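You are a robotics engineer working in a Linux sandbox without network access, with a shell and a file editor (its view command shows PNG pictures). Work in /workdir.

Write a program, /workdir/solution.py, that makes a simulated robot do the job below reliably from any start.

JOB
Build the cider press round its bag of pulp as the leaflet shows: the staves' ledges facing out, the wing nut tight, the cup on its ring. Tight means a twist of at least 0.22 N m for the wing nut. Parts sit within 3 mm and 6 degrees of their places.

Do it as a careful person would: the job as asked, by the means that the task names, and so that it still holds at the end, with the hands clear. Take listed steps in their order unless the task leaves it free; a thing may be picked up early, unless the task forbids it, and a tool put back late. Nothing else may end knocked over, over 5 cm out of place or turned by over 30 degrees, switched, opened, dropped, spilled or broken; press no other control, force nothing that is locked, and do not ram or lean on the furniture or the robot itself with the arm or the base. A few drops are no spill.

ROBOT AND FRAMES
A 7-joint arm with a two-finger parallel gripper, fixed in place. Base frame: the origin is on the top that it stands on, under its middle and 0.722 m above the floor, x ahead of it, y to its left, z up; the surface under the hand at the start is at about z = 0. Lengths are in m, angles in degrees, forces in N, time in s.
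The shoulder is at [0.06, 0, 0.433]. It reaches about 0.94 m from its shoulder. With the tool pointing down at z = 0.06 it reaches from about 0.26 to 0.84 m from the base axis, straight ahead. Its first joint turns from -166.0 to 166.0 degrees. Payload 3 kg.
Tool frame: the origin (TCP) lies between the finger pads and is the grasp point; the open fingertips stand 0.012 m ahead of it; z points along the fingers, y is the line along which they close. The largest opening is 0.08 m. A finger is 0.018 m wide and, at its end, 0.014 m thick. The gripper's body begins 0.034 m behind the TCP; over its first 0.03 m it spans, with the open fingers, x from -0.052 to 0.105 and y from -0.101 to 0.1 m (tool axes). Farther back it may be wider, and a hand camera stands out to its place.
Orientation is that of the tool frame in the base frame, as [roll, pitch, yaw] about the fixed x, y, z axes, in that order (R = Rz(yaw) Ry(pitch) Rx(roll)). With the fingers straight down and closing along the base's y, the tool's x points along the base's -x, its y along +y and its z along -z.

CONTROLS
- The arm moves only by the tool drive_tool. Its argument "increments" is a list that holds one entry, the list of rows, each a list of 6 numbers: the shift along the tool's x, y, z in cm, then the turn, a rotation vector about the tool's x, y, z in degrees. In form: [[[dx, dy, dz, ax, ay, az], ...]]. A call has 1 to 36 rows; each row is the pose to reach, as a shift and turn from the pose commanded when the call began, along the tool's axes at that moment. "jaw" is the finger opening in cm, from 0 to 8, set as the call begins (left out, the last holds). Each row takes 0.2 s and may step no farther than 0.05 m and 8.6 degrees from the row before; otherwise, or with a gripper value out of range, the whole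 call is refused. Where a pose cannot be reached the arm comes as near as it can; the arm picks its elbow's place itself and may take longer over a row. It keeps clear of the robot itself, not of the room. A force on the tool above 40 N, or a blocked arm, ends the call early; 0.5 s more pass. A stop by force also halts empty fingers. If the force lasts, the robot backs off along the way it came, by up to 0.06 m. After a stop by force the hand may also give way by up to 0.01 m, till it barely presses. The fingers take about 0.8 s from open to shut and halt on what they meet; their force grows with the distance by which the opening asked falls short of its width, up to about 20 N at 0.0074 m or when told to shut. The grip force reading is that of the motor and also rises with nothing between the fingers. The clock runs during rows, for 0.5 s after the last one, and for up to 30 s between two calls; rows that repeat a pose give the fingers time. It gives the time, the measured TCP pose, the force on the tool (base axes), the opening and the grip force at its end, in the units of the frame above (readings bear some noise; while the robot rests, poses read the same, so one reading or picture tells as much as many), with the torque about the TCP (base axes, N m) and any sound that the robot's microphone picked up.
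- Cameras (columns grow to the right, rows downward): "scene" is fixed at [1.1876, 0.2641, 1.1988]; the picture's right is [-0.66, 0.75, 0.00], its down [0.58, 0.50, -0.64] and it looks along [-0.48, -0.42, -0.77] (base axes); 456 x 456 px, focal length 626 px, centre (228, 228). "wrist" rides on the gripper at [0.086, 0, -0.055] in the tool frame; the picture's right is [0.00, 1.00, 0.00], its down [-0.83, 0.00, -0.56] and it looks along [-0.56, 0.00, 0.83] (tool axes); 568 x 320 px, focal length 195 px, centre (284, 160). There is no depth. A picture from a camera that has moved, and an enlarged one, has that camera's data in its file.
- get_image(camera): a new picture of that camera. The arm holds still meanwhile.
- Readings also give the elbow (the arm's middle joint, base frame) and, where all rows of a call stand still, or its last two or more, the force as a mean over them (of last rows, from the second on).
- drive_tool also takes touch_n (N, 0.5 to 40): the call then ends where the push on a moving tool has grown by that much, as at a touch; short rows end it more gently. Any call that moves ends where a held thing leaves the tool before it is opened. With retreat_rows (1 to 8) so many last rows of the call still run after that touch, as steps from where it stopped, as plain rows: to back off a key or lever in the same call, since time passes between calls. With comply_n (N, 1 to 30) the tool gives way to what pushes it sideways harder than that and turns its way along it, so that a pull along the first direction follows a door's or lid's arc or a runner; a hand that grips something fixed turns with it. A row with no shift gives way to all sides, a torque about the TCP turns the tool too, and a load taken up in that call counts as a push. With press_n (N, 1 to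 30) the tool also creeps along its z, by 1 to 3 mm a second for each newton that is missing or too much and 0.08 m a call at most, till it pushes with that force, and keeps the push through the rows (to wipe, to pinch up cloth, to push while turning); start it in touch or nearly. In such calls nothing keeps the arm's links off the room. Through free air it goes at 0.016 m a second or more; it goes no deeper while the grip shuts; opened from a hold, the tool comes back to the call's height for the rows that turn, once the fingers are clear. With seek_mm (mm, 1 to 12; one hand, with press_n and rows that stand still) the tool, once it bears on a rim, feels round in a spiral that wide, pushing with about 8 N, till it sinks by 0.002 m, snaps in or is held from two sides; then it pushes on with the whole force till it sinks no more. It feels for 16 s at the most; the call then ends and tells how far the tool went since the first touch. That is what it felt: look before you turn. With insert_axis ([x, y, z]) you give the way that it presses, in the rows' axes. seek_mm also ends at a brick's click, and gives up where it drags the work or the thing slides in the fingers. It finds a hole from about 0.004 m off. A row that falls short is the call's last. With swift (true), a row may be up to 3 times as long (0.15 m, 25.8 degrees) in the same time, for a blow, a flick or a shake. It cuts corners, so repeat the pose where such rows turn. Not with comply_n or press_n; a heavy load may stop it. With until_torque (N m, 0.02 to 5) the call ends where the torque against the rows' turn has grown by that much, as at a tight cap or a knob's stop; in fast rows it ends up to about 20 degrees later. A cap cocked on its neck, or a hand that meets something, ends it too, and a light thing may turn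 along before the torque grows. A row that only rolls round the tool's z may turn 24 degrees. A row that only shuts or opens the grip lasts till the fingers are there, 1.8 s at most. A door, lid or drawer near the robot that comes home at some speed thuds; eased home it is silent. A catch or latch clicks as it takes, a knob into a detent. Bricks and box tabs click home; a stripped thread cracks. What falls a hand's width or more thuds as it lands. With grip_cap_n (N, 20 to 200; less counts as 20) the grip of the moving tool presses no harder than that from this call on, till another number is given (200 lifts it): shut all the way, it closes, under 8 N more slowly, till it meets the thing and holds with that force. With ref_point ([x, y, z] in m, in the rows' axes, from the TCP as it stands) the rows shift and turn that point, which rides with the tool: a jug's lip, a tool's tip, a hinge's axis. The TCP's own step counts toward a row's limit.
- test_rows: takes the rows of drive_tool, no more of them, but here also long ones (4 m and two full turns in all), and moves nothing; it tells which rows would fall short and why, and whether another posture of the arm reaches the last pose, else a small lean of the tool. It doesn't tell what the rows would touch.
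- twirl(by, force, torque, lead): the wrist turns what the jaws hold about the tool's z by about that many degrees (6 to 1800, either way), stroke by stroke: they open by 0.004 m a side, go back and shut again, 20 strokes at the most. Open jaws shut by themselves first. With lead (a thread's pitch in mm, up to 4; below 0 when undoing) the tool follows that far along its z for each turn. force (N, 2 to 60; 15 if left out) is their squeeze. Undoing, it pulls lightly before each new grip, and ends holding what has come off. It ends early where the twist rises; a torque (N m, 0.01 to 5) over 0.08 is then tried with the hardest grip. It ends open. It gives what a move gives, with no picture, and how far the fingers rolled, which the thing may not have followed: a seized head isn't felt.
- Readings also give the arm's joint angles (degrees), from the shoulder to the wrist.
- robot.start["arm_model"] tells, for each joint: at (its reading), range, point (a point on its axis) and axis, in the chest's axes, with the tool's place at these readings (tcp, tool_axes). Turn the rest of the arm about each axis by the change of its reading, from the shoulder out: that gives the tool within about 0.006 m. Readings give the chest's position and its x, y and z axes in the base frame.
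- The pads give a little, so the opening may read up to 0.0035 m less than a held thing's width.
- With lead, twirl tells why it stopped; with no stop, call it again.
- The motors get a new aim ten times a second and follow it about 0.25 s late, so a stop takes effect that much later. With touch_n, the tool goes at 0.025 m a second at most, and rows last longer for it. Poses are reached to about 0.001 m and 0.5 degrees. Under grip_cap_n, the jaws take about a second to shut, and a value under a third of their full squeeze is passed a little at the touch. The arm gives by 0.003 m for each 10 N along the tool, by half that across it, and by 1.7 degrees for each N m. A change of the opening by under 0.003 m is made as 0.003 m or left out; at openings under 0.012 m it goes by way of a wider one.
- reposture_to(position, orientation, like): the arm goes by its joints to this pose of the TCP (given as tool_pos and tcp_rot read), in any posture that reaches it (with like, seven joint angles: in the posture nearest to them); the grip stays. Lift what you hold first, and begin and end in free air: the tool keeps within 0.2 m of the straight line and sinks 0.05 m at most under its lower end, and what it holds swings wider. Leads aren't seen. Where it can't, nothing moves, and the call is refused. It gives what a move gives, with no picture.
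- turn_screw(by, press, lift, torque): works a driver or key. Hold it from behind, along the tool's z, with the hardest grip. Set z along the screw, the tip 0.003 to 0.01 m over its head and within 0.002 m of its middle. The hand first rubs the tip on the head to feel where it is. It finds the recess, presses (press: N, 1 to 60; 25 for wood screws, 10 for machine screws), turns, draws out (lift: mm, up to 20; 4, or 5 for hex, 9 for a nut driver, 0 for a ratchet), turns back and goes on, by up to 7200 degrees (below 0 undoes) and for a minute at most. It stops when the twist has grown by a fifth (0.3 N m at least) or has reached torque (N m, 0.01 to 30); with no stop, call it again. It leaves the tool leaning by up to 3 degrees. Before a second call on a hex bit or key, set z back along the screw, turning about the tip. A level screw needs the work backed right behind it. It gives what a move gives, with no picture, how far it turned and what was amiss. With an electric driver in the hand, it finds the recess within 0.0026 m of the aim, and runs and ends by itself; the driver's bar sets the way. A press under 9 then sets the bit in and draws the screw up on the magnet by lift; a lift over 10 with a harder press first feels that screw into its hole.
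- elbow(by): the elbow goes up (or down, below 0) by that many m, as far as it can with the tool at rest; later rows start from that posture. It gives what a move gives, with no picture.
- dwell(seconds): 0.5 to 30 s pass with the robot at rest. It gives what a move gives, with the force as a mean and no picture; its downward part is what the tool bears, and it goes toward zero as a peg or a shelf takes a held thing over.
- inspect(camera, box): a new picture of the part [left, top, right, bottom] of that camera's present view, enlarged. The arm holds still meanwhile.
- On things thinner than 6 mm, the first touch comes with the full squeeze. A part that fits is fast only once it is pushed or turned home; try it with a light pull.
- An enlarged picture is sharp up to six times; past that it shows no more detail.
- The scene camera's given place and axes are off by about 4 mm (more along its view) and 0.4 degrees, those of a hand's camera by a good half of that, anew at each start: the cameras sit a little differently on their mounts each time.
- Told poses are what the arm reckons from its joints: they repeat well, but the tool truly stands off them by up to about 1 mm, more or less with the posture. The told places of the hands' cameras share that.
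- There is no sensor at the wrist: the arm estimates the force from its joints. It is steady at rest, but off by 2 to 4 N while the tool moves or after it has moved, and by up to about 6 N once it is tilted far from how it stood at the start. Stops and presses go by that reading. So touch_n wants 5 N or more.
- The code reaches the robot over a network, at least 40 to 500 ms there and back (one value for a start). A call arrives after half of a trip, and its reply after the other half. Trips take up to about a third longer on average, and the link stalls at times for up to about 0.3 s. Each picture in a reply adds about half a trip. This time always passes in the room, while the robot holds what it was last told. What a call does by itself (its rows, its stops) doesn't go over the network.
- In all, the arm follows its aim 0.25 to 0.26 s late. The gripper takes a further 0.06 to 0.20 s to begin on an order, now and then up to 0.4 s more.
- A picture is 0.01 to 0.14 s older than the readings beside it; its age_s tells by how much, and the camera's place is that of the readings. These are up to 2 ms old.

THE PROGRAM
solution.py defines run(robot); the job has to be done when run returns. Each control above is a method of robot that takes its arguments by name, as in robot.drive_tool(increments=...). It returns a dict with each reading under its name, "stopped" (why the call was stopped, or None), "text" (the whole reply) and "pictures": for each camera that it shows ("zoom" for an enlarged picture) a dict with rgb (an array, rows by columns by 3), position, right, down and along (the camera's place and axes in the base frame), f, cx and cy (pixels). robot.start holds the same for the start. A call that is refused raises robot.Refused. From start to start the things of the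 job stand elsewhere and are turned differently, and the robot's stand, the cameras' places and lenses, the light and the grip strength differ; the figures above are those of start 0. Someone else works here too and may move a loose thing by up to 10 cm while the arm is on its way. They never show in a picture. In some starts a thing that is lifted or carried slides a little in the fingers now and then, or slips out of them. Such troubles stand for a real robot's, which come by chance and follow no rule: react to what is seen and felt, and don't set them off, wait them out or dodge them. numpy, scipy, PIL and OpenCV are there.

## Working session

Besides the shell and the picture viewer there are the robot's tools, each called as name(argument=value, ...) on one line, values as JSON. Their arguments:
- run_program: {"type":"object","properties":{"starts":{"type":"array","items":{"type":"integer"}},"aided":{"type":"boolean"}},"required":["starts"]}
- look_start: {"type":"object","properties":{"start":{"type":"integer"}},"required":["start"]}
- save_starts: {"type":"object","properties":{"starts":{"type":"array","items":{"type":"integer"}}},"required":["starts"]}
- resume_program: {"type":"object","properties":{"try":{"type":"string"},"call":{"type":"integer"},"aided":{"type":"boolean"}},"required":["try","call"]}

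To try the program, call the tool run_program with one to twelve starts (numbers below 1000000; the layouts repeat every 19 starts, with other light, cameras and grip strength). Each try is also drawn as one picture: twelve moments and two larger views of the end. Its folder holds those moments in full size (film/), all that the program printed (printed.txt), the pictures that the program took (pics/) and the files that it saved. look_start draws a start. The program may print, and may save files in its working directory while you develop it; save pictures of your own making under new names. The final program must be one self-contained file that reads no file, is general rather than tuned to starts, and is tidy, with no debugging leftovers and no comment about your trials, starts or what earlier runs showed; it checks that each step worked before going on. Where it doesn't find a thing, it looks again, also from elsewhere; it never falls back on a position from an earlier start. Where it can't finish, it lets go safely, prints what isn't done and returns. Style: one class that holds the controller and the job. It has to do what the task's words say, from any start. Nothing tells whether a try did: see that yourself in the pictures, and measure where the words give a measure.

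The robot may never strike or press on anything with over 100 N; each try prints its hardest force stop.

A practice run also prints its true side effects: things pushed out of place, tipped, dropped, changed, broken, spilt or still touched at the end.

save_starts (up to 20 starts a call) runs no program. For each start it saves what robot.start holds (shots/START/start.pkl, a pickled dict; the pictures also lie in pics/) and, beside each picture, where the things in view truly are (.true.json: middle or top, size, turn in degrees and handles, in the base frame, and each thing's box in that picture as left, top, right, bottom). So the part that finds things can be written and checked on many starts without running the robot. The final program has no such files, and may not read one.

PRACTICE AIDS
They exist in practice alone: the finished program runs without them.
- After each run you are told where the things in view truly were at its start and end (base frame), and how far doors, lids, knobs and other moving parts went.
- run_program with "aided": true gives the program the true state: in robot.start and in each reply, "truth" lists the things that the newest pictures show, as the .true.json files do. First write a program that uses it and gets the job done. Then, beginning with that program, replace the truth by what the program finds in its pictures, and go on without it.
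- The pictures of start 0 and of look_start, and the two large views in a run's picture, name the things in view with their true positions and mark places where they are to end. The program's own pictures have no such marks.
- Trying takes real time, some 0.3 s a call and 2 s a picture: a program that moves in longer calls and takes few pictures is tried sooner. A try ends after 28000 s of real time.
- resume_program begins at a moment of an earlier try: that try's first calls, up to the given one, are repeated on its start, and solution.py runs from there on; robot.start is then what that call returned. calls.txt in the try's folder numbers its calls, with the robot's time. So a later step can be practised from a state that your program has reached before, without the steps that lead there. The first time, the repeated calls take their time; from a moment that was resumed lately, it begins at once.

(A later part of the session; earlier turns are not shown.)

```bash
cd /workdir && python3 - <<'E'
p='/workdir/dev/p5_find.py'
s=open(p).read()
a=s.index("def edge_field"); b=s.index("def resting")
s=s[:a]+'''def edge_field(views, cells, height):
    """The edges on which the pictures agree in a level plane: two parts for level ones, one for upright ones."""
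    rows, columns = cells.shape[:2]
    plane = np.c_[cells[0, 1] - cells[0, 0], cells[1, 0] - cells[0, 0], cells[0, 0] + height * Z]
    total, count = np.zeros((rows, columns, 3), np.float32), np.ones((rows, columns, 1), np.float32)
    for view in views:
        lens = np.array([[view.f, 0, view.centre[0]], [0, view.f, view.centre[1]], [0, 0, 1]])
        warp = lens @ view.pose[:3, :3].T @ (plane - np.outer(view.pose[:3, 3], Z))
        flat, seen = (cv2.warpPerspective(image, warp, (columns, rows), flags=cv2.INTER_LINEAR | cv2.WARP_INVERSE_MAP)
                      for image in (cv2.GaussianBlur(view.image, None, 0.7), np.ones(view.size[::-1], np.uint8)))
        seen = cv2.erode(seen, np.ones((5, 5)))
        x, y, w, h = cv2.boundingRect(seen)
        if w:
            part = np.s_[y:y + h, x:x + w]
            level = 8 * (cv2.blur(flat[part], (7, 7)) + 20)
            gx, gy = (cv2.Sobel(flat[part], -1, *order) / level for order in ((1, 0), (0, 1)))
            a, b = (cv2.transform(g, np.ones((1, 3))) for g in (gy * gy - gx * gx, -2 * gx * gy))
            size = np.sqrt(cv2.magnitude(a, b)) + 1e-6
            under = np.float32((view.pose[:3, 3] - cells[0, 0]) @ plane[:, :2] / CELL ** 2)
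            u, v = np.arange(x, x + w, dtype="f") - under[0], np.arange(y, y + h, dtype="f")[:, None] - under[1]
            upright = (a * (u * u - v * v) + b * 2 * u * v) / (u * u + v * v + 100)
            total[part] += cv2.merge([a, b, upright]) * (seen[part] / (size * (size + 0.06)))[..., None]
            count[part] += seen[part][..., None]
    return (total / count).astype(np.float16)


'''+s[b:]
a=s.index("def outline"); 
s=s[:a]+'''def outline(shape, rest):
    """Edge pieces of a resting shape that show from above: place, direction and weight."""
    mid, along = carry(rest, shape.mid), unit(shape.half @ rest[:3, :3].T)
    eyes = [0.45 * Z + 0.2 * heading(a) for a in range(20, 380, 45)]
    share = np.mean([showing(shape, carry(inverse(rest), eye)) & ~hidden(shape, rest, eye, mid) for eye in eyes], 0)
    keep = np.random.default_rng(0).permutation(np.flatnonzero(share > 0.3))[:90]
    weight = share * np.linalg.norm(shape.half, axis=1) * (1 - UPW * np.abs(along[:, 2]))
    return mid[keep], along[keep], weight[keep] / weight[keep].sum()


def propose(name, rests, planes, cells, most):
    """Poses at which the part's outline agrees best with the edge planes, the best first."""
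    shape, proposals = SHAPES[name], []
    across = bearing(cells[0, 1] - cells[0, 0])
    rows, columns = cells.shape[:2]
    for attitude, span, step in rests:
        rest = resting(shape, attitude)
        mid, along, weight = outline(shape, rest)
        best, best_yaw = np.zeros((rows, columns), np.float32), np.zeros((rows, columns))
        for yaw in range(0, span, step):
            offsets = np.rint(carry(turn(Z, yaw), mid) / [CELL, CELL, LEVEL]).astype(int) + [PAD, PAD, 0]
            sectors = np.where(np.abs(along[:, 2]) > 0.7, 12, np.rint((bearing(along.T) + yaw) / 15) % 12).astype(int)
            score = np.zeros((rows, columns), np.float32)
            for (x, y, level), sector, w in zip(offsets, sectors, weight.astype(np.float32)):
                score += w * planes(level, sector)[y:y + rows, x:x + columns]
            best_yaw[score > best] = yaw
            best = np.maximum(best, score)
        peaks = np.argwhere((best == cv2.dilate(best, np.ones((9, 9)))) & (best > 0))
        for r, c in peaks[np.argsort(-best[tuple(peaks.T)])[:most]]:
            proposals.append((best[r, c] / 255, pose(cells[r, c]) @ turn(Z, across + best_yaw[r, c]) @ rest))
    return sorted(proposals, key=lambda proposal: -proposal[0])


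PAD = 64
UPW=0.3
POW=0.7

def edge_planes(views, cells, mat):
    """A function that gives the edge strengths at a level over the ground, in one of 12 directions or upright."""
    on_mat = ground(mat, cells)[..., None] > 0
    field = lru_cache(maxsize=None)(lambda level: edge_field(views, cells, level * LEVEL))

    @lru_cache(maxsize=None)
    def planes(level, sector):
        edges = np.where(on_mat, field(level + 2), field(level)) @ np.float32(heading(30 * sector) if sector < 12 else Z)
        return np.pad((255 * np.clip(edges, 0, 1) ** POW).astype(np.uint8), PAD)

    return planes
'''
open(p,'w').write(s)
E
cat > /tmp/t.py <<'E'
import sys; sys.path.insert(0,'/workdir/dev')
from devlib import *
G=load('p1_geom','dbg','p2_arm','p3_vision','p4_shapes','p5_find','p6_control'); globals().update(G)
np.set_printoptions(suppress=True,precision=2,linewidth=150)
for s in map(int,sys.argv[1:]):
    V,W,tr,mat=matsurvey(G,s); t0=time.time()
    cells=lattice(mat.pose@shift(0,.12),.66,.38,CELL); planes=edge_planes(V,cells,mat)
    out=[]
    for name,(n,rests) in PARTS.items():
      for rest in rests:
        P=propose(name,[rest],planes,cells,40)
        C=np.array([carry(p,SHAPES[name].centre) for _,p in P]); r=[]; hit=set()
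        for t in tr:
            if t['name']==name and (name!='stave' or abs(t['centre'][2]-np.median(C[:,2])-.005)<(.012 if rest is rests[0] else .0065)):
                d=np.linalg.norm((C-t['centre'])*[1,1,.4],axis=1); k=np.flatnonzero(d<.012); hit|=set(k)
                r.append('%d:%.2f'%(k[0],P[k[0]][0]) if len(k) else 'MISS')
        if r: out.append('%s %s (%.2f)'%(name[:5],' '.join(r),P[min(set(range(40))-hit)][0]))
    print(s,round(time.time()-t0,1),'; '.join(out))
E
python3 /tmp/t.py 0 1 2 3 9 16
```

```text
0 3.7 stand 0:0.52 (0.39); hoop 0:0.60 (0.36); half  1:0.58 0:0.58 (0.42); cup 0:0.59 (0.33); disc 0:0.50 (0.38); block 1:0.59 0:0.63 (0.47); stave 5:0.44 3:0.51 1:0.53 2:0.53 4:0.47 0:0.55 (0.41); stave 0:0.57 2:0.49 (0.53)
1 3.6 stand 0:0.58 (0.41); hoop 0:0.62 (0.37); half  1:0.59 0:0.62 (0.43); cup 0:0.64 (0.39); disc 0:0.59 (0.44); block 0:0.66 1:0.65 (0.49); stave 1:0.54 2:0.52 0:0.57 6:0.46 4:0.51 3:0.52 5:0.50 (0.40); stave 0:0.53 (0.50)
2 3.4 stand 0:0.46 (0.41); hoop 0:0.63 (0.33); half  0:0.61 1:0.58 (0.44); cup 0:0.66 (0.33); disc 0:0.60 (0.45); block 1:0.60 0:0.61 (0.49); stave 3:0.54 0:0.58 7:0.47 6:0.52 5:0.54 1:0.57 4:0.54 2:0.55 (0.42)
3 3.5 stand 0:0.49 (0.41); hoop 0:0.62 (0.46); half  1:0.60 0:0.61 (0.45); cup 0:0.65 (0.37); disc 0:0.57 (0.45); block 0:0.63 1:0.58 (0.52); stave 5:0.52 0:0.55 1:0.55 2:0.54 4:0.52 6:0.49 3:0.54 (0.43); stave MISS (0.48); stave 0:0.52 (0.46)
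9 3.8 stand 0:0.57 (0.41); hoop 0:0.62 (0.32); half  1:0.47 0:0.54 (0.44); cup 0:0.62 (0.35); disc 0:0.57 (0.45); block 0:0.61 2:0.51 (0.53); stave 2:0.54 1:0.56 4:0.46 0:0.56 3:0.50 (0.39); stave MISS 0:0.56 1:0.51 (0.46); stave 0:0.60 (0.46)
16 3.5 stand 0:0.56 (0.43); hoop 0:0.60 (0.35); half  1:0.46 0:0.63 (0.44); cup 0:0.59 (0.30); disc 0:0.58 (0.46); block 0:0.66 1:0.61 (0.50); stave 7:0.47 5:0.51 6:0.47 4:0.51 2:0.54 0:0.57 3:0.51 1:0.57 (0.41)
```

```bash
cd /workdir && python3 - <<'E'
p='/workdir/dev/p3_vision.py'
s=open(p).read()
a=s.index("def settle_pose"); b=s.index("def edge_support")
s=s[:a]+'''def settle_poses(things, spreads, views, others, reach, mount_spread=STEADY, view_spread=STEADY):
    """Least-squares fit of the things' edges to the nearest ones in the pictures.

    Each thing may move by about its spread. The camera's common error (which is returned) and
    each picture's own are fitted too, as far as their spreads allow.
    """
    found, blocks = [], []
    for (i, thing), (k, view) in product(enumerate(things), enumerate(views)):
        e = edge_profiles(view, thing, [t for t in [*things, *others] if t is not thing], reach)
        if e:
            own = -lever(e, view.pose[:3, 3]) @ np.kron(np.eye(2), view.pose[:3, :3])
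            blocks.append(np.c_[own, np.kron(np.eye(len(things))[i], lever(e, thing.pose[:3, 3])),
                                np.kron(np.eye(len(views))[k], own)])
            found.append(e)
    if not found:
        return np.zeros(6)
    scale = np.concatenate([mount_spread, *spreads, *[view_spread] * len(views)])
    levers = np.concatenate(blocks) * scale
    offsets, strengths = (np.concatenate(p) for p in zip(*map(edge_peaks, found)))
    noise = np.concatenate([np.full(len(e.mid), 0.15 * MM + 0.3 * e.pixel) for e in found])
    weight = np.concatenate([e.weight for e in found]) / (2 * noise) ** 2
    rows, x = np.arange(len(levers)), np.zeros(len(scale))
    for share in (0.5, 0.4, 0.3, 0.2, 0.15, 0.1):
        width = np.maximum(share * reach, 1.5 * noise)[:, None]
        likely = strengths ** 2 * np.exp(-0.5 * ((offsets - (levers @ x)[:, None]) / width) ** 2)
        best = likely.argmax(1)
        weighted = levers.T * weight * likely[rows, best]
        x = np.linalg.solve(weighted @ levers + np.eye(len(x)), weighted @ offsets[rows, best])
    twists = (x * scale).reshape(-1, 6)
    for thing, twist in zip(things, twists[1:]):
        thing.pose = twisted(thing.pose, twist)
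    return twists[0]


'''+s[b:]
s=s.replace('''def make_view(''','''def leeway(across, up, tilt, yaw):
    """How far a pose may be off: across and up in mm, tilt and yaw in degrees."""
    return np.r_[np.array([across, across, up]) * MM, np.radians([tilt, tilt, yaw])] + 1e-8


STEADY = leeway(0, 0, 0, 0)
JITTER = leeway(0.3, 0.3, 0.04, 0.04)


def make_view(''')
s+='''

def refit(thing, views, others, spread, rng):
    """Fits the thing to the pictures that show it and notes how well they bear it out."""
    middle = carry(thing.pose, thing.shape.centre)
    views = sorted((v for v in views if in_frame(v, middle, -20)),
                   key=lambda v: np.linalg.norm(v.pose[:3, 3] - middle) / v.f)[:7]
    others = [t for t in others if t is not thing]
    pixel = np.mean([np.linalg.norm(v.pose[:3, 3] - middle) / v.f for v in views] or [0])
    if spread[:3].max() > 1.5 * MM:
        search_pose(thing, views, others, spread, rng)
    for reach in (2 * MM + 1.5 * pixel, 1 * MM + pixel):
        settle_poses([thing], [spread], views, others, reach, view_spread=JITTER)
    thing.support, thing.evidence = edge_support(thing, views, others)
    return thing
'''
open(p,'w').write(s)

p='/workdir/dev/p5_find.py'
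s=open(p).read()
s=s.replace("UPW=0.3\nPOW=0.7\n","").replace("UPW","0.3").replace("POW","0.7").replace("PAD = 64\n\n","").replace("CELL = 0.0025\n","CELL = 0.0025\nPAD = 64\n")
s+='''

def overlap(a, b):
    """How deep one thing's skin reaches into the other."""
    if np.linalg.norm(carry(a.pose, a.shape.centre) - carry(b.pose, b.shape.centre)) > a.shape.radius + b.shape.radius:
        return 0.0
    points = carry(inverse(b.pose) @ a.pose, a.shape.skin[::3])
    points = points[((points > b.shape.low) & (points < b.shape.high)).all(1)]
    return -depth_in(b.shape, points).min(initial=0.0)


def on_brink(thing, mat):
    """Whether the thing lies over the mat's edge or the rack, where it may be tilted."""
    corners = carry(thing.pose, thing.shape.corners)
    rack = (np.abs(carry(inverse(mat.pose), corners)[:, :2] - (0.28, 0.18)) < (0.13, 0.06)).all(1)
    return rack.any() or ground(mat, corners, 0.003).max() > ground(mat, corners, -0.003).min()


def likenesses(thing):
    """The thing, and the ways round that a stave can be mistaken for."""
    if thing.name != "stave":
        return [thing]
    flips = [Z] if abs(thing.pose[2, 2]) > 0.7 else [X, Y, Z]
    middle = pose(thing.shape.centre)
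    return [thing, *[make_thing("stave", thing.pose @ middle @ turn(axis, 180) @ inverse(middle)) for axis in flips]]


def examine(name, at, views, known, mat, rng):
    """The best fit of a part that was proposed at about that pose."""
    at = shift(z=ground(mat, carry(at, SHAPES[name].centre))) @ at
    spreads = [leeway(2.5, 0.7, 0.3, 5), leeway(4, 4, 7, 6)][:1 + on_brink(make_thing(name, at), mat)]
    best = max((refit(make_thing(name, at), views, known, spread, rng) for spread in spreads), key=lambda t: t.support)
    if best.support < 0.35:
        return best
    return max((refit(t, views, known, leeway(1.5, 1, 1.5, 3), rng) for t in likenesses(best)), key=lambda t: t.support)


def find_parts(wanted, views, cells, known, mat, rng):
    """Finds, over the cells, as many as it can of the wanted parts (name: count and rests)."""
    planes, found = edge_planes(views, cells, mat), []
    for name, (count, rests) in wanted.items():
        sure, doubtful = [], []
        for score, at in propose(name, rests, planes, cells, 2 * count + 6):
            taken = [*known, *found, *sure]
            raised = make_thing(name, shift(z=ground(mat, carry(at, SHAPES[name].centre))) @ at)
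            if len(sure) < count and len(doubtful) < count + 8 and all(overlap(raised, t) < 0.006 for t in taken):
                thing = examine(name, at, views, taken, mat, rng)
                thing.score = score
                (sure if thing.support > SURE and thing.evidence > 40 else doubtful).append(thing)
        for thing in sorted(doubtful, key=lambda t: -t.support):
            if len(sure) < count and thing.support > LIKELY and all(overlap(thing, t) < 0.004 for t in [*known, *found, *sure]):
                sure.append(thing)
        log(name, [round(t.support, 2) for t in sure], [round(t.support, 2) for t in doubtful])
        found += sure
    return found

SURE, LIKELY = 0.68, 0.45
'''
open(p,'w').write(s)
E
cat > dev/t_find.py <<'E'
import sys; sys.path.insert(0,'/workdir/dev')
from devlib import *
G=load('p1_geom','dbg','p2_arm','p3_vision','p4_shapes','p5_find','p6_control'); globals().update(G)
np.set_printoptions(suppress=True,precision=2,linewidth=150,legacy='1.25')
for s in map(int,sys.argv[1:]):
    V,W,tr,mat=matsurvey(G,s); t0=time.time(); rng=np.random.default_rng(0)
    cells=lattice(mat.pose@shift(0,.12),.66,.38,CELL)
    F=find_parts(PARTS,V,cells,[mat,make_thing('pedestal',np.eye(4))],mat,rng)
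    bad=[]; errs=[]
    for t in tr:
        c=[f for f in F if f.name==t['name']]
        d=[np.linalg.norm(carry(f.pose,f.shape.centre)-t['centre']) for f in c]
        if not d or min(d)>.006: bad.append((t['name'],t['centre'],t['tilt'],min(d or [9]))); continue
        f=c[int(np.argmin(d))]; errs.append(min(d))
        if t['name']=='stave' and t['tilt']<20:
            e=(bearing(f.pose[:3,0])-t['yaw']+180)%360-180
            errs.append(0); print('%.0f'%e,end=' ')
    print('\n==',s,round(time.time()-t0,1),'s',len(F),'max err %.1f'%(1000*max(errs)),bad)
    pickle.dump([(f.name,f.pose) for f in F]+[('mat',mat.pose)],open('data/found%d.pk'%s,'wb'))
E
OMP_NUM_THREADS=1 OPENBLAS_NUM_THREADS=1 python3 dev/t_find.py 0 3 16
```

```text
stand [0.83] []
hoop [0.81] []
half plate [0.88, 0.88] []
wing nut [0.88] []
cup [0.8] []
disc [0.86] []
block [0.9, 0.94] []
stave [0.88, 0.85, 0.84, 0.77, 0.84, 0.82, 0.85, 0.81] [0.66, 0.65]
-90 -90 -90 -90 -90 
== 0 9.9 s 17 max err 1.5 [('stave', [0.863, -0.202, 0.062], 0, 0.134499892822066)]
stand [0.72] []
hoop [0.76] []
half plate [0.86, 0.83] []
wing nut [0.82] []
cup [0.75] []
disc [0.86] []
block [0.86, 0.79] []
stave [0.74, 0.76, 0.74, 0.79, 0.78, 0.84, 0.73, 0.82] []
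-90 -90 -92 -90 -88 -90 -91 
== 3 9.3 s 17 max err 3.7 []
stand [0.74] []
hoop [0.76] []
half plate [0.89, 0.81] []
wing nut [0.83] []
cup [0.8] []
disc [0.86] []
block [0.94, 0.92] []
stave [0.83, 0.81, 0.78, 0.82, 0.79, 0.86, 0.71, 0.78] []
-88 -89 -90 -90 -90 -89 -90 -88 
== 16 8.1 s 17 max err 2.2 []
```

```bash
cd /workdir && export OMP_NUM_THREADS=1 OPENBLAS_NUM_THREADS=1; (python3 dev/t_find.py 1 2 4 5 6 7 8 9 > /tmp/a.txt &  python3 dev/t_find.py 10 11 12 13 14 15 17 18 > /tmp/b.txt; wait); cat /tmp/a.txt /tmp/b.txt | grep -v "\[\]$" ; grep -h "==" /tmp/a.txt /tmp/b.txt | grep "\[\]$"
cat > dev/show_found.py <<'E'
import sys; sys.path.insert(0,'/workdir/dev')
from devlib import *
G=load('p1_geom','dbg','p2_arm','p3_vision','p4_shapes','p5_find','p6_control'); globals().update(G)
s=int(sys.argv[1]); V,W,tr,mat=matsurvey(G,s); F=[make_thing(*x) for x in pickle.load(open('data/found%d.pk'%s,'rb'))]
for f in F:
    if f.name=='stave': print(fmt(G,f.pose))
P=np.array([float(sys.argv[2]),float(sys.argv[3]),.03])
V=sorted([v for v in V if in_frame(v,P,20)],key=lambda v:np.linalg.norm(v.pose[:3,3]-P))[:4]
grid([overlay(G,v,F[:-1],F,1.5) for v in V],2,'/tmp/m.png')
E
python3 dev/show_found.py 0 .8 -.2
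```

```text
-91 -90 -90 -90 -90 -90 
== 1 9.6 s 17 max err 2.5 [('stave', [0.134, 0.279, 0.062], 0, 0.08697080220499126)]
-90 -90 -90 -90 -89 -90 -89 -90 
stave [0.83, 0.85, 0.8, 0.81, 0.8, 0.77, 0.87, 0.84] [0.56, 0.57, 0.67, 0.53, 0.53]
-90 -90 -90 -90 -90 -89 
== 4 11.3 s 17 max err 4.6 [('stave', [0.73, 0.502, 0.062], 0, 0.04052642161672771)]
-90 -91 -89 -90 -91 
== 5 11.0 s 17 max err 2.2 [('stave', [0.862, -0.275, 0.062], 0, 0.043434744557220094)]
-89 -91 -91 -90 -90 -89 -90 
stave [0.83, 0.82, 0.82, 0.84, 0.81, 0.86, 0.81, 0.84] [0.65]
-90 -90 -90 -89 -90 -90 -90 
-89 -89 -90 -90 -90 -89 
== 8 10.4 s 17 max err 2.1 [('stave', [0.204, 0.812, 0.062], 0, 0.07611488370054002)]
block [0.94, 0.87] [0.52]
stave [0.87, 0.85, 0.8, 0.85, 0.83, 0.86, 0.78, 0.78] [0.47]
-91 -90 -90 -91 -89 
block [0.93, 0.83] [0.5]
-89 -90 -90 -89 -90 -91 
-90 -90 -90 -89 -90 -91 -89 
-90 -91 -90 -91 -90 -90 -90 -90 
block [0.93, 0.69] [0.63]
stave [0.89, 0.89, 0.86, 0.85, 0.86, 0.89, 0.82, 0.8] [0.61]
-91 -90 -91 -91 -90 -90 -90 -89 
== 13 9.7 s 17 max err 3.2 [('block', [0.161, 0.279, 0.019], 0, 0.2977734995470445)]
-89 -91 -90 -90 -88 -89 
-88 -90 -89 -90 -90 -90 
== 15 10.1 s 17 max err 2.9 [('stave', [0.25, 0.807, 0.062], 0, 0.06561077556011535)]
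half plate [0.89, 0.88] [0.58, 0.6]
stave [0.87, 0.84, 0.88, 0.87, 0.87, 0.81, 0.77, 0.74] [0.58, 0.64, 0.67]
-89 -90 -90 -90 -90 -90 
== 17 12.8 s 17 max err 1.5 [('stave', [0.282, 0.808, 0.062], 0, 0.03713697226164445), ('stave', [0.067, 0.77, 0.007], 90, 0.022076934485955064)]
-90 -89 -90 -90 -90 
== 18 11.5 s 17 max err 2.6 [('stave', [0.66, 0.366, 0.062], 0, 0.05807656271841541)]
== 2 9.2 s 17 max err 1.9 []
== 6 10.0 s 17 max err 3.7 []
== 7 11.4 s 17 max err 2.2 []
== 9 12.0 s 17 max err 2.4 []
== 10 9.5 s 17 max err 1.9 []
== 11 10.0 s 17 max err 2.8 []
== 12 10.5 s 17 max err 2.3 []
== 14 11.0 s 17 max err 2.6 []
[ 596.  -120.1    5.9] [-72.26  87.86  17.38]
[ 708.9 -385.8    9.2] [ -0.08  -0.13 -14.06]
[ 525.8 -436.3    9.6] [ -0.23  -0.31 -88.33]
[596.2 -37.2   7. ] [-172.68  -88.73  -97.58]
[ 622.5 -452.4    8.6] [ 5.0000e-02 -2.4000e-01  1.4955e+02]
[ 489.1 -188.2    8.9] [ 0.18 -0.14 82.36]
[ 512.4 -115.8    6.1] [-93.18 -88.48 -24.47]
[ 7.513e+02 -1.277e+02 -6.000e-01] [-3.0000e-02 -9.0000e-02  1.0322e+02]
```

View /tmp/m.png

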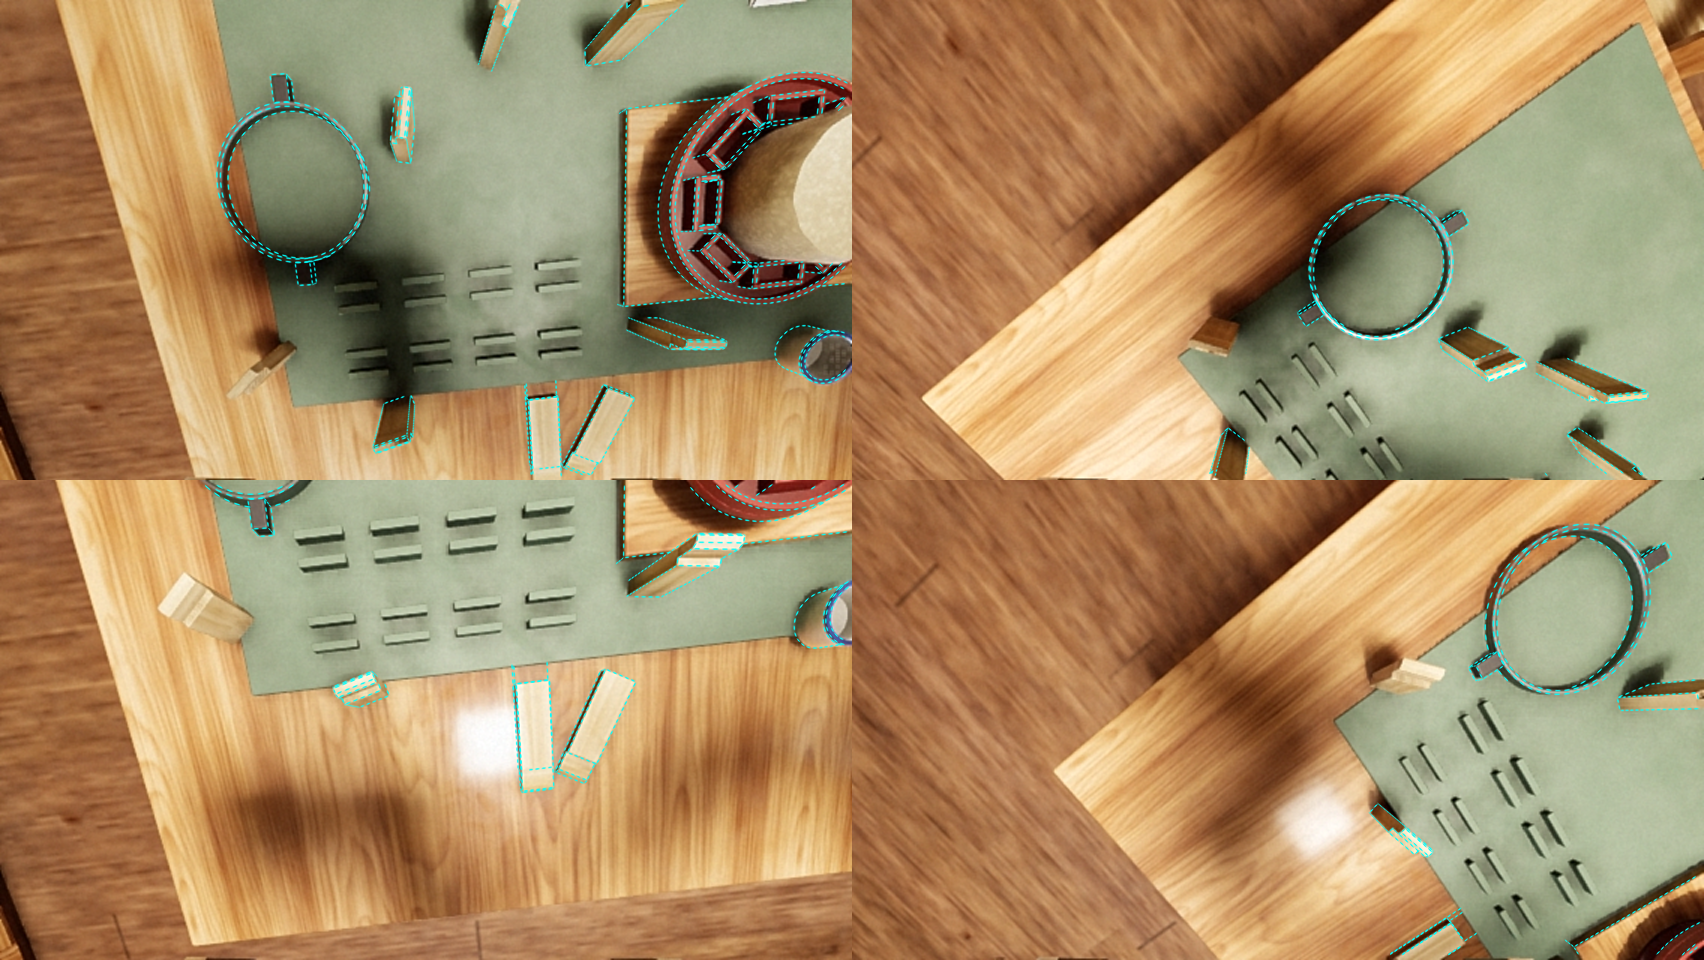

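```bash
cd /workdir && export OMP_NUM_THREADS=1 OPENBLAS_NUM_THREADS=1; python3 - <<'E'
p='/workdir/dev/p1_geom.py'
s=open(p).read()
s=s.replace("planes, first, edges, rims, faces, corners = [], [], [], [], [], []","planes, first, edges, rims, faces, corners, core = [], [], [], [], [], [], []")
s=s.replace("""        corners.extend(solid[hull.vertices])
""","""        corners.extend(solid[hull.vertices])
        core.extend(np.concatenate(np.linspace(solid.mean(0) + 0 * solid, solid, 5)[:4]))
""")
s=s.replace("corners=np.array(corners))","corners=np.array(corners),\n                   core=thinned(np.array(core), 4 * MM))")
open(p,'w').write(s)
p='/workdir/dev/p5_find.py'
s=open(p).read()
a=s.index("def overlap"); b=s.index("def on_brink")
s=s[:a]+'''def overlap(a, b):
    """Whether two things would take up the same room."""
    for one, other in ((a, b), (b, a)):
        points = carry(inverse(other.pose) @ one.pose, one.shape.core)
        points = points[((points > other.shape.low) & (points < other.shape.high)).all(1) & (other.name != "mat" or points[:, 2] > 0.012)]
        if np.sum(depth_in(other.shape, points).min(1, initial=0.0) < -MM) > 0.04 * min(len(a.shape.core), len(b.shape.core)):
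            return True
    return False


'''+s[b:]
a=s.index("def find_parts")
s=s[:a]+'''def find_parts(wanted, views, cells, known, mat, rng):
    """Finds, over the cells, as many as it can of the wanted parts (name: count and rests)."""
    planes, found = edge_planes(views, cells, mat), []
    for name, (count, rests) in wanted.items():
        taken, fits = [*known, *found], []
        for score, at in propose(name, rests, planes, cells, 2 * count + 6):
            thing = make_thing(name, shift(z=ground(mat, carry(at, SHAPES[name].centre))) @ at)
            enough = len(best_apart(fits, count, SURE)) == count
            if len(fits) > 2 * count + 5 or (enough and score < fits[-1].score - 0.03):
                break
            if not any(overlap(thing, t) for t in taken):
                fits.append(examine(thing, views, taken, mat, rng))
                fits[-1].score = fits[-2].score if enough else score
        chosen = best_apart([t for t in fits if not any(overlap(t, other) for other in taken)], count, LIKELY)
        log(name, [round(t.support, 2) for t in chosen], [(round(t.support, 2), any(overlap(t,c) for c in chosen)) for t in fits if not any(t is c for c in chosen)])
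        found += chosen
    return found


def best_apart(fits, count, least):
    """The best borne out of the fits, no two of them in one place."""
    chosen = []
    for thing in sorted(fits, key=lambda t: -t.support):
        if len(chosen) < count and thing.support > least and not any(overlap(thing, t) for t in chosen):
            chosen.append(thing)
    return chosen

SURE, LIKELY = 0.7, 0.55
'''
s=s.replace('''def examine(name, at, views, known, mat, rng):
    """The best fit of a part that was proposed at about that pose."""
    at = shift(z=ground(mat, carry(at, SHAPES[name].centre))) @ at
    spreads = [leeway(2.5, 0.7, 0.3, 5), leeway(4, 4, 7, 6)][:1 + on_brink(make_thing(name, at), mat)]
    best = max((refit(make_thing(name, at), views, known, spread, rng) for spread in spreads), key=lambda t: t.support)
''','''def examine(guess, views, known, mat, rng):
    """The best fit of a part that was proposed at about that pose."""
    spreads = [leeway(2.5, 0.7, 0.3, 5), leeway(4, 5, 7, 6)][:1 + on_brink(guess, mat)]
    best = max((refit(make_thing(guess.name, guess.pose), views, known, spread, rng) for spread in spreads),
               key=lambda t: t.support)
''').replace("if best.support < 0.35:","if best.support < 0.5 or best.name != \"stave\":")
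open(p,'w').write(s)
p='/workdir/dev/p3_vision.py'
s=open(p).read()
s=s.replace("return hits @ weights / (weights.sum() + 1e-9), weights.sum()","return hits @ weights / (weights.sum() + 5), weights.sum()")
open(p,'w').write(s)
E
(python3 dev/t_find.py 0 1 2 3 4 5 6 7 8 9 > /tmp/a.txt &  python3 dev/t_find.py 10 11 12 13 14 15 16 17 18 > /tmp/b.txt; wait); cat /tmp/a.txt /tmp/b.txt | grep -E "==|^stave|^block" | sed 's/, True)/T/g; s/, False)/F/g; s/[(,]//g'
```

```text
block [0.9 0.88] []
stave [0.86 0.83 0.83 0.82 0.82 0.8 0.79 0.79] [0.78T 0.59F 0.64F 0.58F 0.73T 0.49F 0.41F 0.57F 0.55F 0.57T 0.68F]
== 0 11.2 s 17 max err 1.3 []
block [0.91 0.85] []
stave [0.86 0.84 0.83 0.81 0.79 0.79 0.78 0.75] [0.75T 0.62F 0.58F 0.65F 0.62F 0.58F 0.43F 0.56F]
== 1 9.5 s 17 max err 2.5 []
block [0.9 0.87] []
stave [0.85 0.83 0.82 0.82 0.81 0.8 0.79 0.78] []
== 2 7.5 s 17 max err 1.9 []
block [0.84 0.78] []
stave [0.83 0.8 0.77 0.76 0.75 0.73 0.73 0.72] []
== 3 8.2 s 17 max err 3.5 []
block [0.9 0.87] []
stave [0.85 0.84 0.82 0.8 0.8 0.79 0.79 0.78] [0.61F 0.73T 0.62F 0.48F 0.48F 0.58F 0.38F 0.65F 0.46F 0.57F 0.56F 0.55F 0.63F 0.38F]
== 4 9.6 s 17 max err 4.6 []
block [0.89 0.89] []
stave [0.92 0.87 0.86 0.84 0.84 0.84 0.84 0.79] [0.8T 0.66F 0.66F 0.71F 0.66F 0.69F 0.65F 0.56F]
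== 5 10.8 s 17 max err 2.2 []
block [0.9 0.87] []
stave [0.89 0.86 0.85 0.84 0.82 0.81 0.79 0.77] [0.44F 0.67F 0.47F 0.67F 0.5F 0.71F 0.54F]
== 6 9.2 s 17 max err 3.7 []
block [0.9 0.89] []
stave [0.85 0.83 0.82 0.82 0.81 0.8 0.79 0.77] [0.62T 0.59F 0.61F 0.58F 0.42F 0.37F 0.46F 0.42F 0.41F 0.48F 0.61F 0.61F 0.63F]
== 7 12.2 s 17 max err 2.2 []
block [0.88 0.84] []
stave [0.89 0.83 0.83 0.82 0.82 0.82 0.81 0.81] [0.43F 0.38F]
== 8 7.7 s 17 max err 2.1 []
block [0.92 0.84] [0.63F]
stave [0.86 0.84 0.84 0.83 0.82 0.79 0.77 0.76] [0.64T 0.67T 0.54F]
== 9 9.5 s 17 max err 2.4 []
block [0.91 0.82] [0.61F 0.51F 0.48F]
stave [0.82 0.82 0.8 0.79 0.78 0.78 0.72 0.69] [0.81T 0.48F 0.48F 0.47F 0.59F 0.52F 0.57F 0.5F 0.46F 0.5F 0.58F 0.62F 0.43F 0.55F]
== 10 10.4 s 17 max err 1.9 ['stave' [0.081 0.346 0.007] 90 0.022742871640448328)]
block [0.9 0.86] []
stave [0.88 0.85 0.85 0.83 0.83 0.8 0.8 0.79] []
== 11 8.3 s 17 max err 2.8 []
block [0.93 0.89] [0.54F]
stave [0.87 0.86 0.85 0.85 0.84 0.83 0.82 0.77] []
== 12 8.4 s 17 max err 2.2 []
block [0.9 0.81] [0.59F 0.66F 0.71F]
stave [0.88 0.87 0.86 0.84 0.84 0.83 0.8 0.79] [0.63F 0.5F 0.65F 0.56F 0.62F]
== 13 8.6 s 17 max err 2.2 []
block [0.85 0.76] []
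stave [0.85 0.85 0.78 0.78 0.78 0.77 0.76 0.75] [0.62F 0.47F 0.59F 0.6F]
== 14 10.2 s 17 max err 2.4 []
block [0.9 0.86] []
stave [0.86 0.85 0.85 0.83 0.82 0.8 0.8 0.79] [0.8T 0.7F 0.48F 0.48F 0.42F 0.61F 0.62F 0.68F 0.7F]
== 15 8.9 s 17 max err 2.4 []
block [0.92 0.9] []
stave [0.83 0.81 0.8 0.79 0.78 0.77 0.76 0.71] [0.7F 0.48F 0.44F 0.49F 0.48F 0.48F 0.57F 0.57F 0.54F 0.6F 0.49F 0.51F 0.47F 0.41F]
== 16 9.2 s 17 max err 2.2 ['stave' [0.273 0.493 0.062] 0 0.09730098372404727)]
block [0.92 0.87] []
stave [0.86 0.86 0.85 0.85 0.83 0.81 0.78 0.77] [0.57F 0.63F 0.75T 0.66F 0.61F 0.61F 0.47F 0.65F 0.5F 0.66F 0.65F 0.57F 0.64F]
== 17 12.2 s 17 max err 2.0 []
block [0.84 0.82] []
stave [0.87 0.84 0.83 0.83 0.82 0.81 0.81 0.77] [0.76T 0.73T 0.63F]
== 18 10.5 s 17 max err 2.6 []
```

```bash
cd /workdir && export OMP_NUM_THREADS=1 OPENBLAS_NUM_THREADS=1; cat > /tmp/t.py <<'E'
import sys; sys.path.insert(0,'/workdir/dev')
from devlib import *
G=load('p1_geom','dbg','p2_arm','p3_vision','p4_shapes','p5_find','p6_control'); globals().update(G)
R=[]
for s in map(int,sys.argv[2:]):
    V,W,tr,mat=matsurvey(G,s); rng=np.random.default_rng(0)
    F=[make_thing(*x) for x in pickle.load(open('data/found%d.pk'%s,'rb'))]
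    cells=lattice(mat.pose@shift(0,.12),.66,.38,CELL); planes=edge_planes(V,cells,mat)
    for name in ('block','stave'):
        taken=[f for f in F if f.name!='stave' and f.name!=name]+[make_thing('pedestal',np.eye(4))]; n=0
        for score,at in propose(name,PARTS[name][1],planes,cells,22):
            th=make_thing(name,shift(z=ground(mat,carry(at,SHAPES[name].centre)))@at)
            if any(overlap(th,t) for t in taken): continue
            n+=1
            if n>(24 if name=='stave' else 5): break
            th=examine(th,V,taken,mat,rng)
            if any(overlap(th,t) for t in taken): continue
            c=carry(th.pose,th.shape.centre); d=min([np.linalg.norm(c-t['centre']) for t in tr if t['name']==name])
            R.append((s,name,th.pose,d,score,th.support))
pickle.dump(R,open(sys.argv[1],'wb'))
E
(python3 /tmp/t.py /tmp/r1.pk 0 1 2 3 4 5 6 7 8 9 & python3 /tmp/t.py /tmp/r2.pk 10 11 12 13 14 15 16 17 18; wait)
cat > /tmp/t2.py <<'E'
import sys; sys.path.insert(0,'/workdir/dev')
from devlib import *
G=load('p1_geom','dbg','p2_arm','p3_vision','p4_shapes','p5_find','p6_control'); globals().update(G)
R=pickle.load(open('/tmp/r1.pk','rb'))+pickle.load(open('/tmp/r2.pk','rb')); D=[]; last=None
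for s,name,T,d,score,sup in R:
    if s!=last:
        V,W,tr,mat=matsurvey(G,s); F=[make_thing(*x) for x in pickle.load(open('data/found%d.pk'%s,'rb'))]; last=s
    th=make_thing(name,T); c=carry(T,th.shape.centre); others=[f for f in F if f.name not in('stave',name)]+[make_thing('pedestal',np.eye(4))]
    views=sorted((v for v in V if in_frame(v,c,-20)),key=lambda v:np.linalg.norm(v.pose[:3,3]-c)/v.f)[:7]; rows=[]
    for v in views:
        px=np.linalg.norm(c-v.pose[:3,3])/v.f
        e=edge_profiles(v,th,others,2*MM+2*px,21)
        if not e: continue
        eye=carry(inverse(T),v.pose[:3,3]); f1,f2=(np.sum(n*(th.shape.mid-eye),1)<0 for n in (th.shape.n1,th.shape.n2))
        off,st=edge_peaks(e); rows.append(dict(index=e.index,off=off,st=st,w=e.weight,px=e.pixel,sil=(f1!=f2)[e.index],slope=e.slope))
    D.append((s,name,T,d,score,sup,rows))
pickle.dump(D,open('/tmp/d.pk','wb'))
E
python3 /tmp/t2.py; cat > /tmp/t3.py <<'E'
import pickle,numpy as np
D=pickle.load(open('/tmp/d.pk','rb'))
def meas(rows,k=.045,wd=(.0005,.5),p=2,silw=1,worst=0,chance=0):
    H=[];Wt=[];I=[]
    for r in rows:
        sl=0.03*r['st']/(1-r['st']); width=wd[0]+wd[1]*r['px']
        q=np.minimum(sl/(sl+k)/.5,1)**p
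        h=(q*np.exp(-.5*(r['off']/width)**2)).max(1)
        if chance: h=h-chance*np.mean([(q*np.exp(-.5*((r['off']-o)/width)**2)).max(1) for o in (-.004,-.003,.003,.004)],0)
        H.append(h); Wt.append(r['w']*np.where(r['sil'],1,silw)); I.append(r['index'])
    if not H: return 0
    H,Wt,I=map(np.concatenate,(H,Wt,I)); m=H@Wt/(Wt.sum()+5)
    if worst:
        n=np.bincount(I,Wt); a=np.bincount(I,H*Wt)/(n+1e-9); m=(np.maximum(a,.02)**worst@n/(n.sum()+5))**(1/worst)
    return m
true=np.array([d[3]<.006 for d in D]); false=np.array([d[3]>.03 for d in D]); dup=~true&~false; S=np.array([d[0] for d in D])
print(true.sum(),false.sum(),dup.sum())
sc=np.array([d[4] for d in D])
for kw in [{},dict(k=.09),dict(k=.15),dict(k=.09,silw=0),dict(k=.15,silw=0),dict(k=.09,silw=.3),dict(wd=(.0003,.3)),dict(k=.09,wd=(.0003,.3)),dict(worst=.2),dict(k=.09,worst=.2),dict(chance=1),dict(k=.09,chance=.5),dict(k=.09,chance=1,silw=0),dict(k=.09,silw=0,worst=.2),dict(k=.15,p=1,silw=0)]:
    m=np.array([meas(d[6],**kw) for d in D])
    for add in (0,):
        mm=m+add*sc; sd=mm[true].std()
        print(kw,'true pct',np.percentile(mm[true],[0,2,10,50]).round(2),'false',np.percentile(mm[false],[50,90,98,100]).round(2),'dup',np.percentile(mm[dup],[50,100]).round(2),'margin',np.sort([(mm[true&(S==s)].min()-mm[false&(S==s)].max())/sd for s in range(19)])[:5].round(1))
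E
python3 /tmp/t3.py
```

```text
189 292 33
{} true pct [0.69 0.73 0.77 0.83] false [0.59 0.69 0.73 0.91] dup [0.64 0.81] margin [-4.7  0.1  0.2  0.5  0.8]
{'k': 0.09} true pct [0.66 0.69 0.73 0.8 ] false [0.49 0.61 0.66 0.9 ] dup [0.57 0.79] margin [-4.4  0.   0.5  1.   1.1]
{'k': 0.15} true pct [0.55 0.62 0.65 0.74] false [0.37 0.49 0.56 0.87] dup [0.49 0.72] margin [-3.9 -0.4  0.8  1.2  1.7]
{'k': 0.09, 'silw': 0} true pct [0.64 0.68 0.73 0.8 ] false [0.47 0.6  0.66 0.88] dup [0.53 0.77] margin [-4.2  0.1  0.8  0.9  1.2]
{'k': 0.15, 'silw': 0} true pct [0.54 0.56 0.64 0.75] false [0.36 0.48 0.58 0.82] dup [0.47 0.68] margin [-3.9 -1.4  0.1  0.4  1. ]
{'k': 0.09, 'silw': 0.3} true pct [0.67 0.69 0.74 0.8 ] false [0.48 0.59 0.65 0.89] dup [0.53 0.78] margin [-4.2  0.3  1.2  1.3  1.5]
{'wd': (0.0003, 0.3)} true pct [0.54 0.57 0.62 0.69] false [0.46 0.57 0.62 0.83] dup [0.51 0.69] margin [-4.6 -0.9 -0.5 -0.5 -0.1]
{'k': 0.09, 'wd': (0.0003, 0.3)} true pct [0.52 0.55 0.6  0.67] false [0.38 0.5  0.57 0.83] dup [0.47 0.67] margin [-4.4 -0.6 -0.1  0.1  0.4]
{'worst': 0.2} true pct [0.58 0.66 0.69 0.76] false [0.48 0.56 0.61 0.83] dup [0.53 0.73] margin [-4.5  0.8  1.3  1.4  1.5]
{'k': 0.09, 'worst': 0.2} true pct [0.55 0.6  0.66 0.72] false [0.37 0.47 0.52 0.83] dup [0.44 0.69] margin [-4.2  0.7  1.1  1.9  2. ]
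{'chance': 1} true pct [0.23 0.27 0.31 0.39] false [0.14 0.27 0.36 0.64] dup [0.26 0.44] margin [-3.8 -1.7 -1.2 -1.2 -1.1]
{'k': 0.09, 'chance': 0.5} true pct [0.51 0.53 0.56 0.63] false [0.34 0.44 0.52 0.79] dup [0.42 0.64] margin [-4.3 -1.3  0.1  0.2  0.5]
{'k': 0.09, 'chance': 1, 'silw': 0} true pct [0.36 0.39 0.45 0.54] false [0.17 0.31 0.42 0.77] dup [0.25 0.51] margin [-4.4 -0.2  0.2  0.3  0.4]
{'k': 0.09, 'silw': 0, 'worst': 0.2} true pct [0.5  0.55 0.59 0.69] false [0.31 0.42 0.48 0.75] dup [0.38 0.63] margin [-3.9  0.6  1.5  1.7  1.8]
{'k': 0.15, 'p': 1, 'silw': 0} true pct [0.61 0.65 0.69 0.78] false [0.44 0.55 0.62 0.85] dup [0.52 0.73] margin [-3.9 -0.8  0.9  1.2  1.4]
```

```bash
cd /workdir && export OMP_NUM_THREADS=1 OPENBLAS_NUM_THREADS=1
python3 - <<'E'
p='/workdir/dev/p3_vision.py'
s=open(p).read()
a=s.index("def edge_support"); b=s.index("def refit")
s=s[:a]+'''def edge_support(thing, views, others):
    """How well (0 to 1) the pictures bear out all of the thing's visible edges, and their count."""
    hits, seen = np.zeros((2, len(thing.shape.mid)))
    for view in views:
        pixel = np.linalg.norm(thing.pose[:3, 3] - view.pose[:3, 3]) / view.f
        e = edge_profiles(view, thing, others, 2 * MM + 2 * pixel, 21)
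        if e:
            offset, strength = edge_peaks(e)
            clear = np.minimum(2 * strength / (3 - 2 * strength), 1) ** 2
            hits[e.index] += e.weight * (clear * np.exp(-0.5 * (offset / (0.5 * MM + 0.5 * e.pixel)) ** 2)).max(1)
            seen[e.index] += e.weight
    return (np.maximum(hits / (seen + 1e-9), 0.02) ** 0.2 @ seen / (seen.sum() + 1)) ** 5, seen.sum()


'''+s[b:]
# spreads as matrices
s=s.replace('''    """How far a pose may be off: across and up in mm, tilt and yaw in degrees."""
    return np.r_[np.array([across, across, up]) * MM, np.radians([tilt, tilt, yaw])] + 1e-8
''','''    """The twists (columns) by which a pose may be off: across and up in mm, tilt and yaw in degrees."""
    return np.diag(np.r_[np.array([across, across, up]) * MM, np.radians([tilt, tilt, yaw])])


def leeway_in_hand(tool, origin, slide, swivel):
    """The same for a thing between the pads: it can slide along them and swivel between them."""
    axes = tool[:3, :3]
    turns = axes * np.radians([0.5, swivel, 1.0])
    return np.block([[axes * np.array([slide, 0.5, slide]) * MM, np.cross(turns.T, origin - tool[:3, 3]).T],
                     [np.zeros((3, 3)), turns]])
''')
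a=s.index("def search_pose"); b=s.index("def settle_poses")
s=s[:a]+'''def search_pose(thing, views, others, spread, rng):
    """Moves the thing, within about its spread, to where its edges agree best."""
    corners = thing.shape.corners @ thing.pose[:3, :3].T
    swept = np.linalg.norm(spread[:3].T + np.cross(spread[3:].T, corners[:, None]), axis=2).max()
    found = [e for e in (edge_profiles(v, thing, others, np.clip(2.6 * swept, 3 * MM, 25 * MM), 61) for v in views) if e]
    if not found:
        return
    levers = np.concatenate([lever(e, thing.pose[:3, 3]) for e in found]) @ spread / found[0].step
    merit = np.concatenate([(e.strength - gaussian_filter1d(e.strength, max(8, 3 * e.pixel / e.step), axis=1))
                            * e.weight[:, None] for e in found])
    merit[:, [0, -1]] = 0
    chosen = rng.permutation(len(merit))[:400]
    levers, merit, rows = levers[chosen], merit[chosen], np.arange(len(chosen))
    tries = np.r_[np.zeros((1, 6)), rng.normal(size=(2000, 6))]
    for blur in (2.5, 1.8, 1.2, 0.8, 0.6):
        columns = np.clip(np.rint(tries @ levers.T + 30), 0, 60).astype(int)
        score = gaussian_filter1d(merit, blur, axis=1)[rows, columns].mean(1)
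        best = tries[np.argsort(0.001 * np.sum(tries ** 2, 1) - score)[:20]]
        tries = np.r_[best, np.repeat(best, 30, 0) + rng.normal(size=(600, 6)) * blur / 12]
    thing.pose = twisted(thing.pose, spread @ best[0])


'''+s[b:]
s=s.replace('''    scale = np.concatenate([mount_spread, *spreads, *[view_spread] * len(views)])
    levers = np.concatenate(blocks) * scale
''','''    scale = block_diag(mount_spread, *spreads, *[view_spread] * len(views))
    levers = np.concatenate(blocks) @ scale
''').replace("twists = (x * scale).reshape(-1, 6)","twists = (scale @ x).reshape(-1, 6)")
s=s.replace("    if spread[:3].max() > 1.5 * MM:\n","    if np.abs(spread[:3]).max() > 1.6 * MM:\n")
open(p,'w').write(s)
p='/workdir/dev/p1_geom.py'
s=open(p).read()
s=s.replace("from scipy.ndimage import gaussian_filter1d, maximum_filter1d","from scipy.linalg import block_diag\nfrom scipy.ndimage import gaussian_filter1d")
open(p,'w').write(s)
p='/workdir/dev/p5_find.py'
s=open(p).read()
s=s.replace('''        for r, c in peaks[np.argsort(-best[tuple(peaks.T)])[:most]]:
            proposals.append((best[r, c] / 255, pose(cells[r, c]) @ turn(Z, across + best_yaw[r, c]) @ rest))
''','''        peaks = peaks[np.argsort(-best[tuple(peaks.T)])[:most]]
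        for r, c in peaks:
            proposals.append(((best[r, c] - best[tuple(peaks[-1])]) / 255,
                              pose(cells[r, c]) @ turn(Z, across + best_yaw[r, c]) @ rest))
''').replace("SURE, LIKELY = 0.7, 0.55","SURE, LIKELY = 0.6, 0.42").replace("if best.support < 0.5 or","if best.support < 0.3 or").replace("propose(name, rests, planes, cells, 2 * count + 6)","propose(name, rests, planes, cells, 30)")
open(p,'w').write(s)
E
(python3 dev/t_find.py 0 1 2 3 4 5 6 7 8 9 > /tmp/a.txt &  python3 dev/t_find.py 10 11 12 13 14 15 16 17 18 > /tmp/b.txt; wait); cat /tmp/a.txt /tmp/b.txt | grep -E "==|^stave" | sed 's/, True)/T/g; s/, False)/F/g; s/[(,]//g; s/0\./\./g'; for n in stand hoop half wing cup disc block; do echo $n $(cat /tmp/a.txt /tmp/b.txt | grep "^$n" | sed 's/^[a-z ]*//; s/\] \[.*//; s/[][,]//g; s/0\./\./g'); done
python3 - <<'E'
import sys; sys.path.insert(0,'/workdir/dev')
from devlib import *
G=load('p1_geom','dbg','p2_arm','p3_vision','p4_shapes','p5_find','p6_control'); globals().update(G)
A=[]
for s in range(19):
    st=pickle.load(open(f'/workdir/shots/{s}/start.pkl','rb')); c=CiderPress(Record(start=st))
    A.append(twist_between(CAMERA,inverse(c.tool)@make_view(st['pictures']['wrist']).told)*([1000]*3+[57.3]*3))
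print(np.mean(A,0).round(2),np.std(A,0).round(2))
E
```

```text
stave [.83 .77 .77 .75 .74 .74 .72 .68] [.67T .38F .42F .4F .58T]
== 0 9.8 s 17 max err 1.3 []
stave [.8 .8 .79 .77 .75 .74 .73 .71] [.56T]
== 1 8.1 s 17 max err 2.5 []
stave [.82 .79 .78 .77 .75 .71 .71 .69] []
== 2 7.9 s 17 max err 1.9 []
stave [.75 .71 .71 .7 .68 .67 .65 .59] [.28F .27F .57T .28F .21F .43F .27F .15F .33F .26F .25F .42T .33T .4T]
== 3 11.1 s 17 max err 3.6 []
stave [.81 .78 .76 .76 .74 .72 .7 .69] [.24F .56T .43F .47F .35F .39F .33F .33F]
== 4 8.8 s 17 max err 1.5 []
stave [.89 .83 .83 .82 .8 .8 .79 .75] [.67T]
== 5 8.8 s 17 max err 2.2 []
stave [.82 .82 .8 .8 .76 .73 .73 .72] []
== 6 7.5 s 17 max err 4.3 []
stave [.82 .8 .8 .78 .76 .75 .73 .72] [.41T]
== 7 7.9 s 17 max err 2.2 []
stave [.87 .81 .78 .78 .77 .76 .76 .74] []
== 8 6.9 s 17 max err 2.2 []
stave [.84 .8 .77 .77 .71 .71 .71 .64] [.43T]
== 9 7.7 s 17 max err 2.4 []
stave [.8 .76 .75 .73 .73 .71 .68 .63] [.3F]
== 10 8.2 s 17 max err 2.9 []
stave [.85 .82 .82 .81 .8 .77 .76 .74] []
== 11 8.6 s 17 max err 2.7 []
stave [.85 .84 .83 .81 .81 .8 .77 .72] []
== 12 8.7 s 17 max err 2.3 []
stave [.85 .83 .8 .8 .8 .8 .73 .72] [.52F]
== 13 8.0 s 17 max err 2.2 []
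stave [.83 .81 .74 .74 .73 .73 .73 .71] []
== 14 8.3 s 17 max err 2.3 []
stave [.83 .82 .81 .8 .8 .76 .74 .73] [.71T]
== 15 7.3 s 17 max err 2.5 []
stave [.79 .78 .76 .73 .72 .72 .69 .64] []
== 16 7.7 s 17 max err 2.1 []
stave [.84 .84 .84 .82 .8 .76 .74 .72] [.65T .36F .44F .4F .28F .46F .41F]
== 17 1.1 s 17 max err 1.8 []
stave [.85 .8 .8 .79 .79 .78 .77 .74] [.61T .61T]
== 18 9.1 s 17 max err 2.6 []
stand .79 .75 .77 .67 .77 .85 .81 .78 .8 .75 .74 .8 .84 .83 .71 .78 .69 .84 .74
hoop .78 .8 .78 .7 .8 .82 .81 .8 .75 .79 .73 .83 .83 .83 .77 .78 .71 .82 .78
half .82 .78 .86 .83 .87 .84 .84 .8 .86 .84 .86 .78 .86 .81 .89 .87 .84 .78 .8 .71 .79 .78 .9 .86 .86 .83 .84 .81 .81 .71 .86 .83 .85 .67 .87 .84 .87 .86
wing .82 .87 .86 .77 .87 .86 .85 .84 .83 .84 .76 .84 .87 .86 .81 .84 .77 .85 .84
cup .73 .74 .74 .69 .75 .82 .83 .81 .8 .76 .69 .8 .8 .83 .65 .77 .74 .75 .83
disc .72 .79 .84 .73 .74 .85 .88 .83 .83 .84 .71 .82 .86 .78 .83 .85 .8 .83 .88
block .88 .84 .9 .84 .89 .85 .83 .75 .89 .86 .89 .88 .9 .86 .89 .89 .83 .82 .9 .82 .9 .76 .89 .84 .93 .88 .89 .8 .84 .73 .9 .84 .91 .89 .92 .86 .82 .82
[ 0.   -0.    0.03  0.   -0.01 -0.02] [0.46 0.47 0.17 0.06 0.05 0.06]
```

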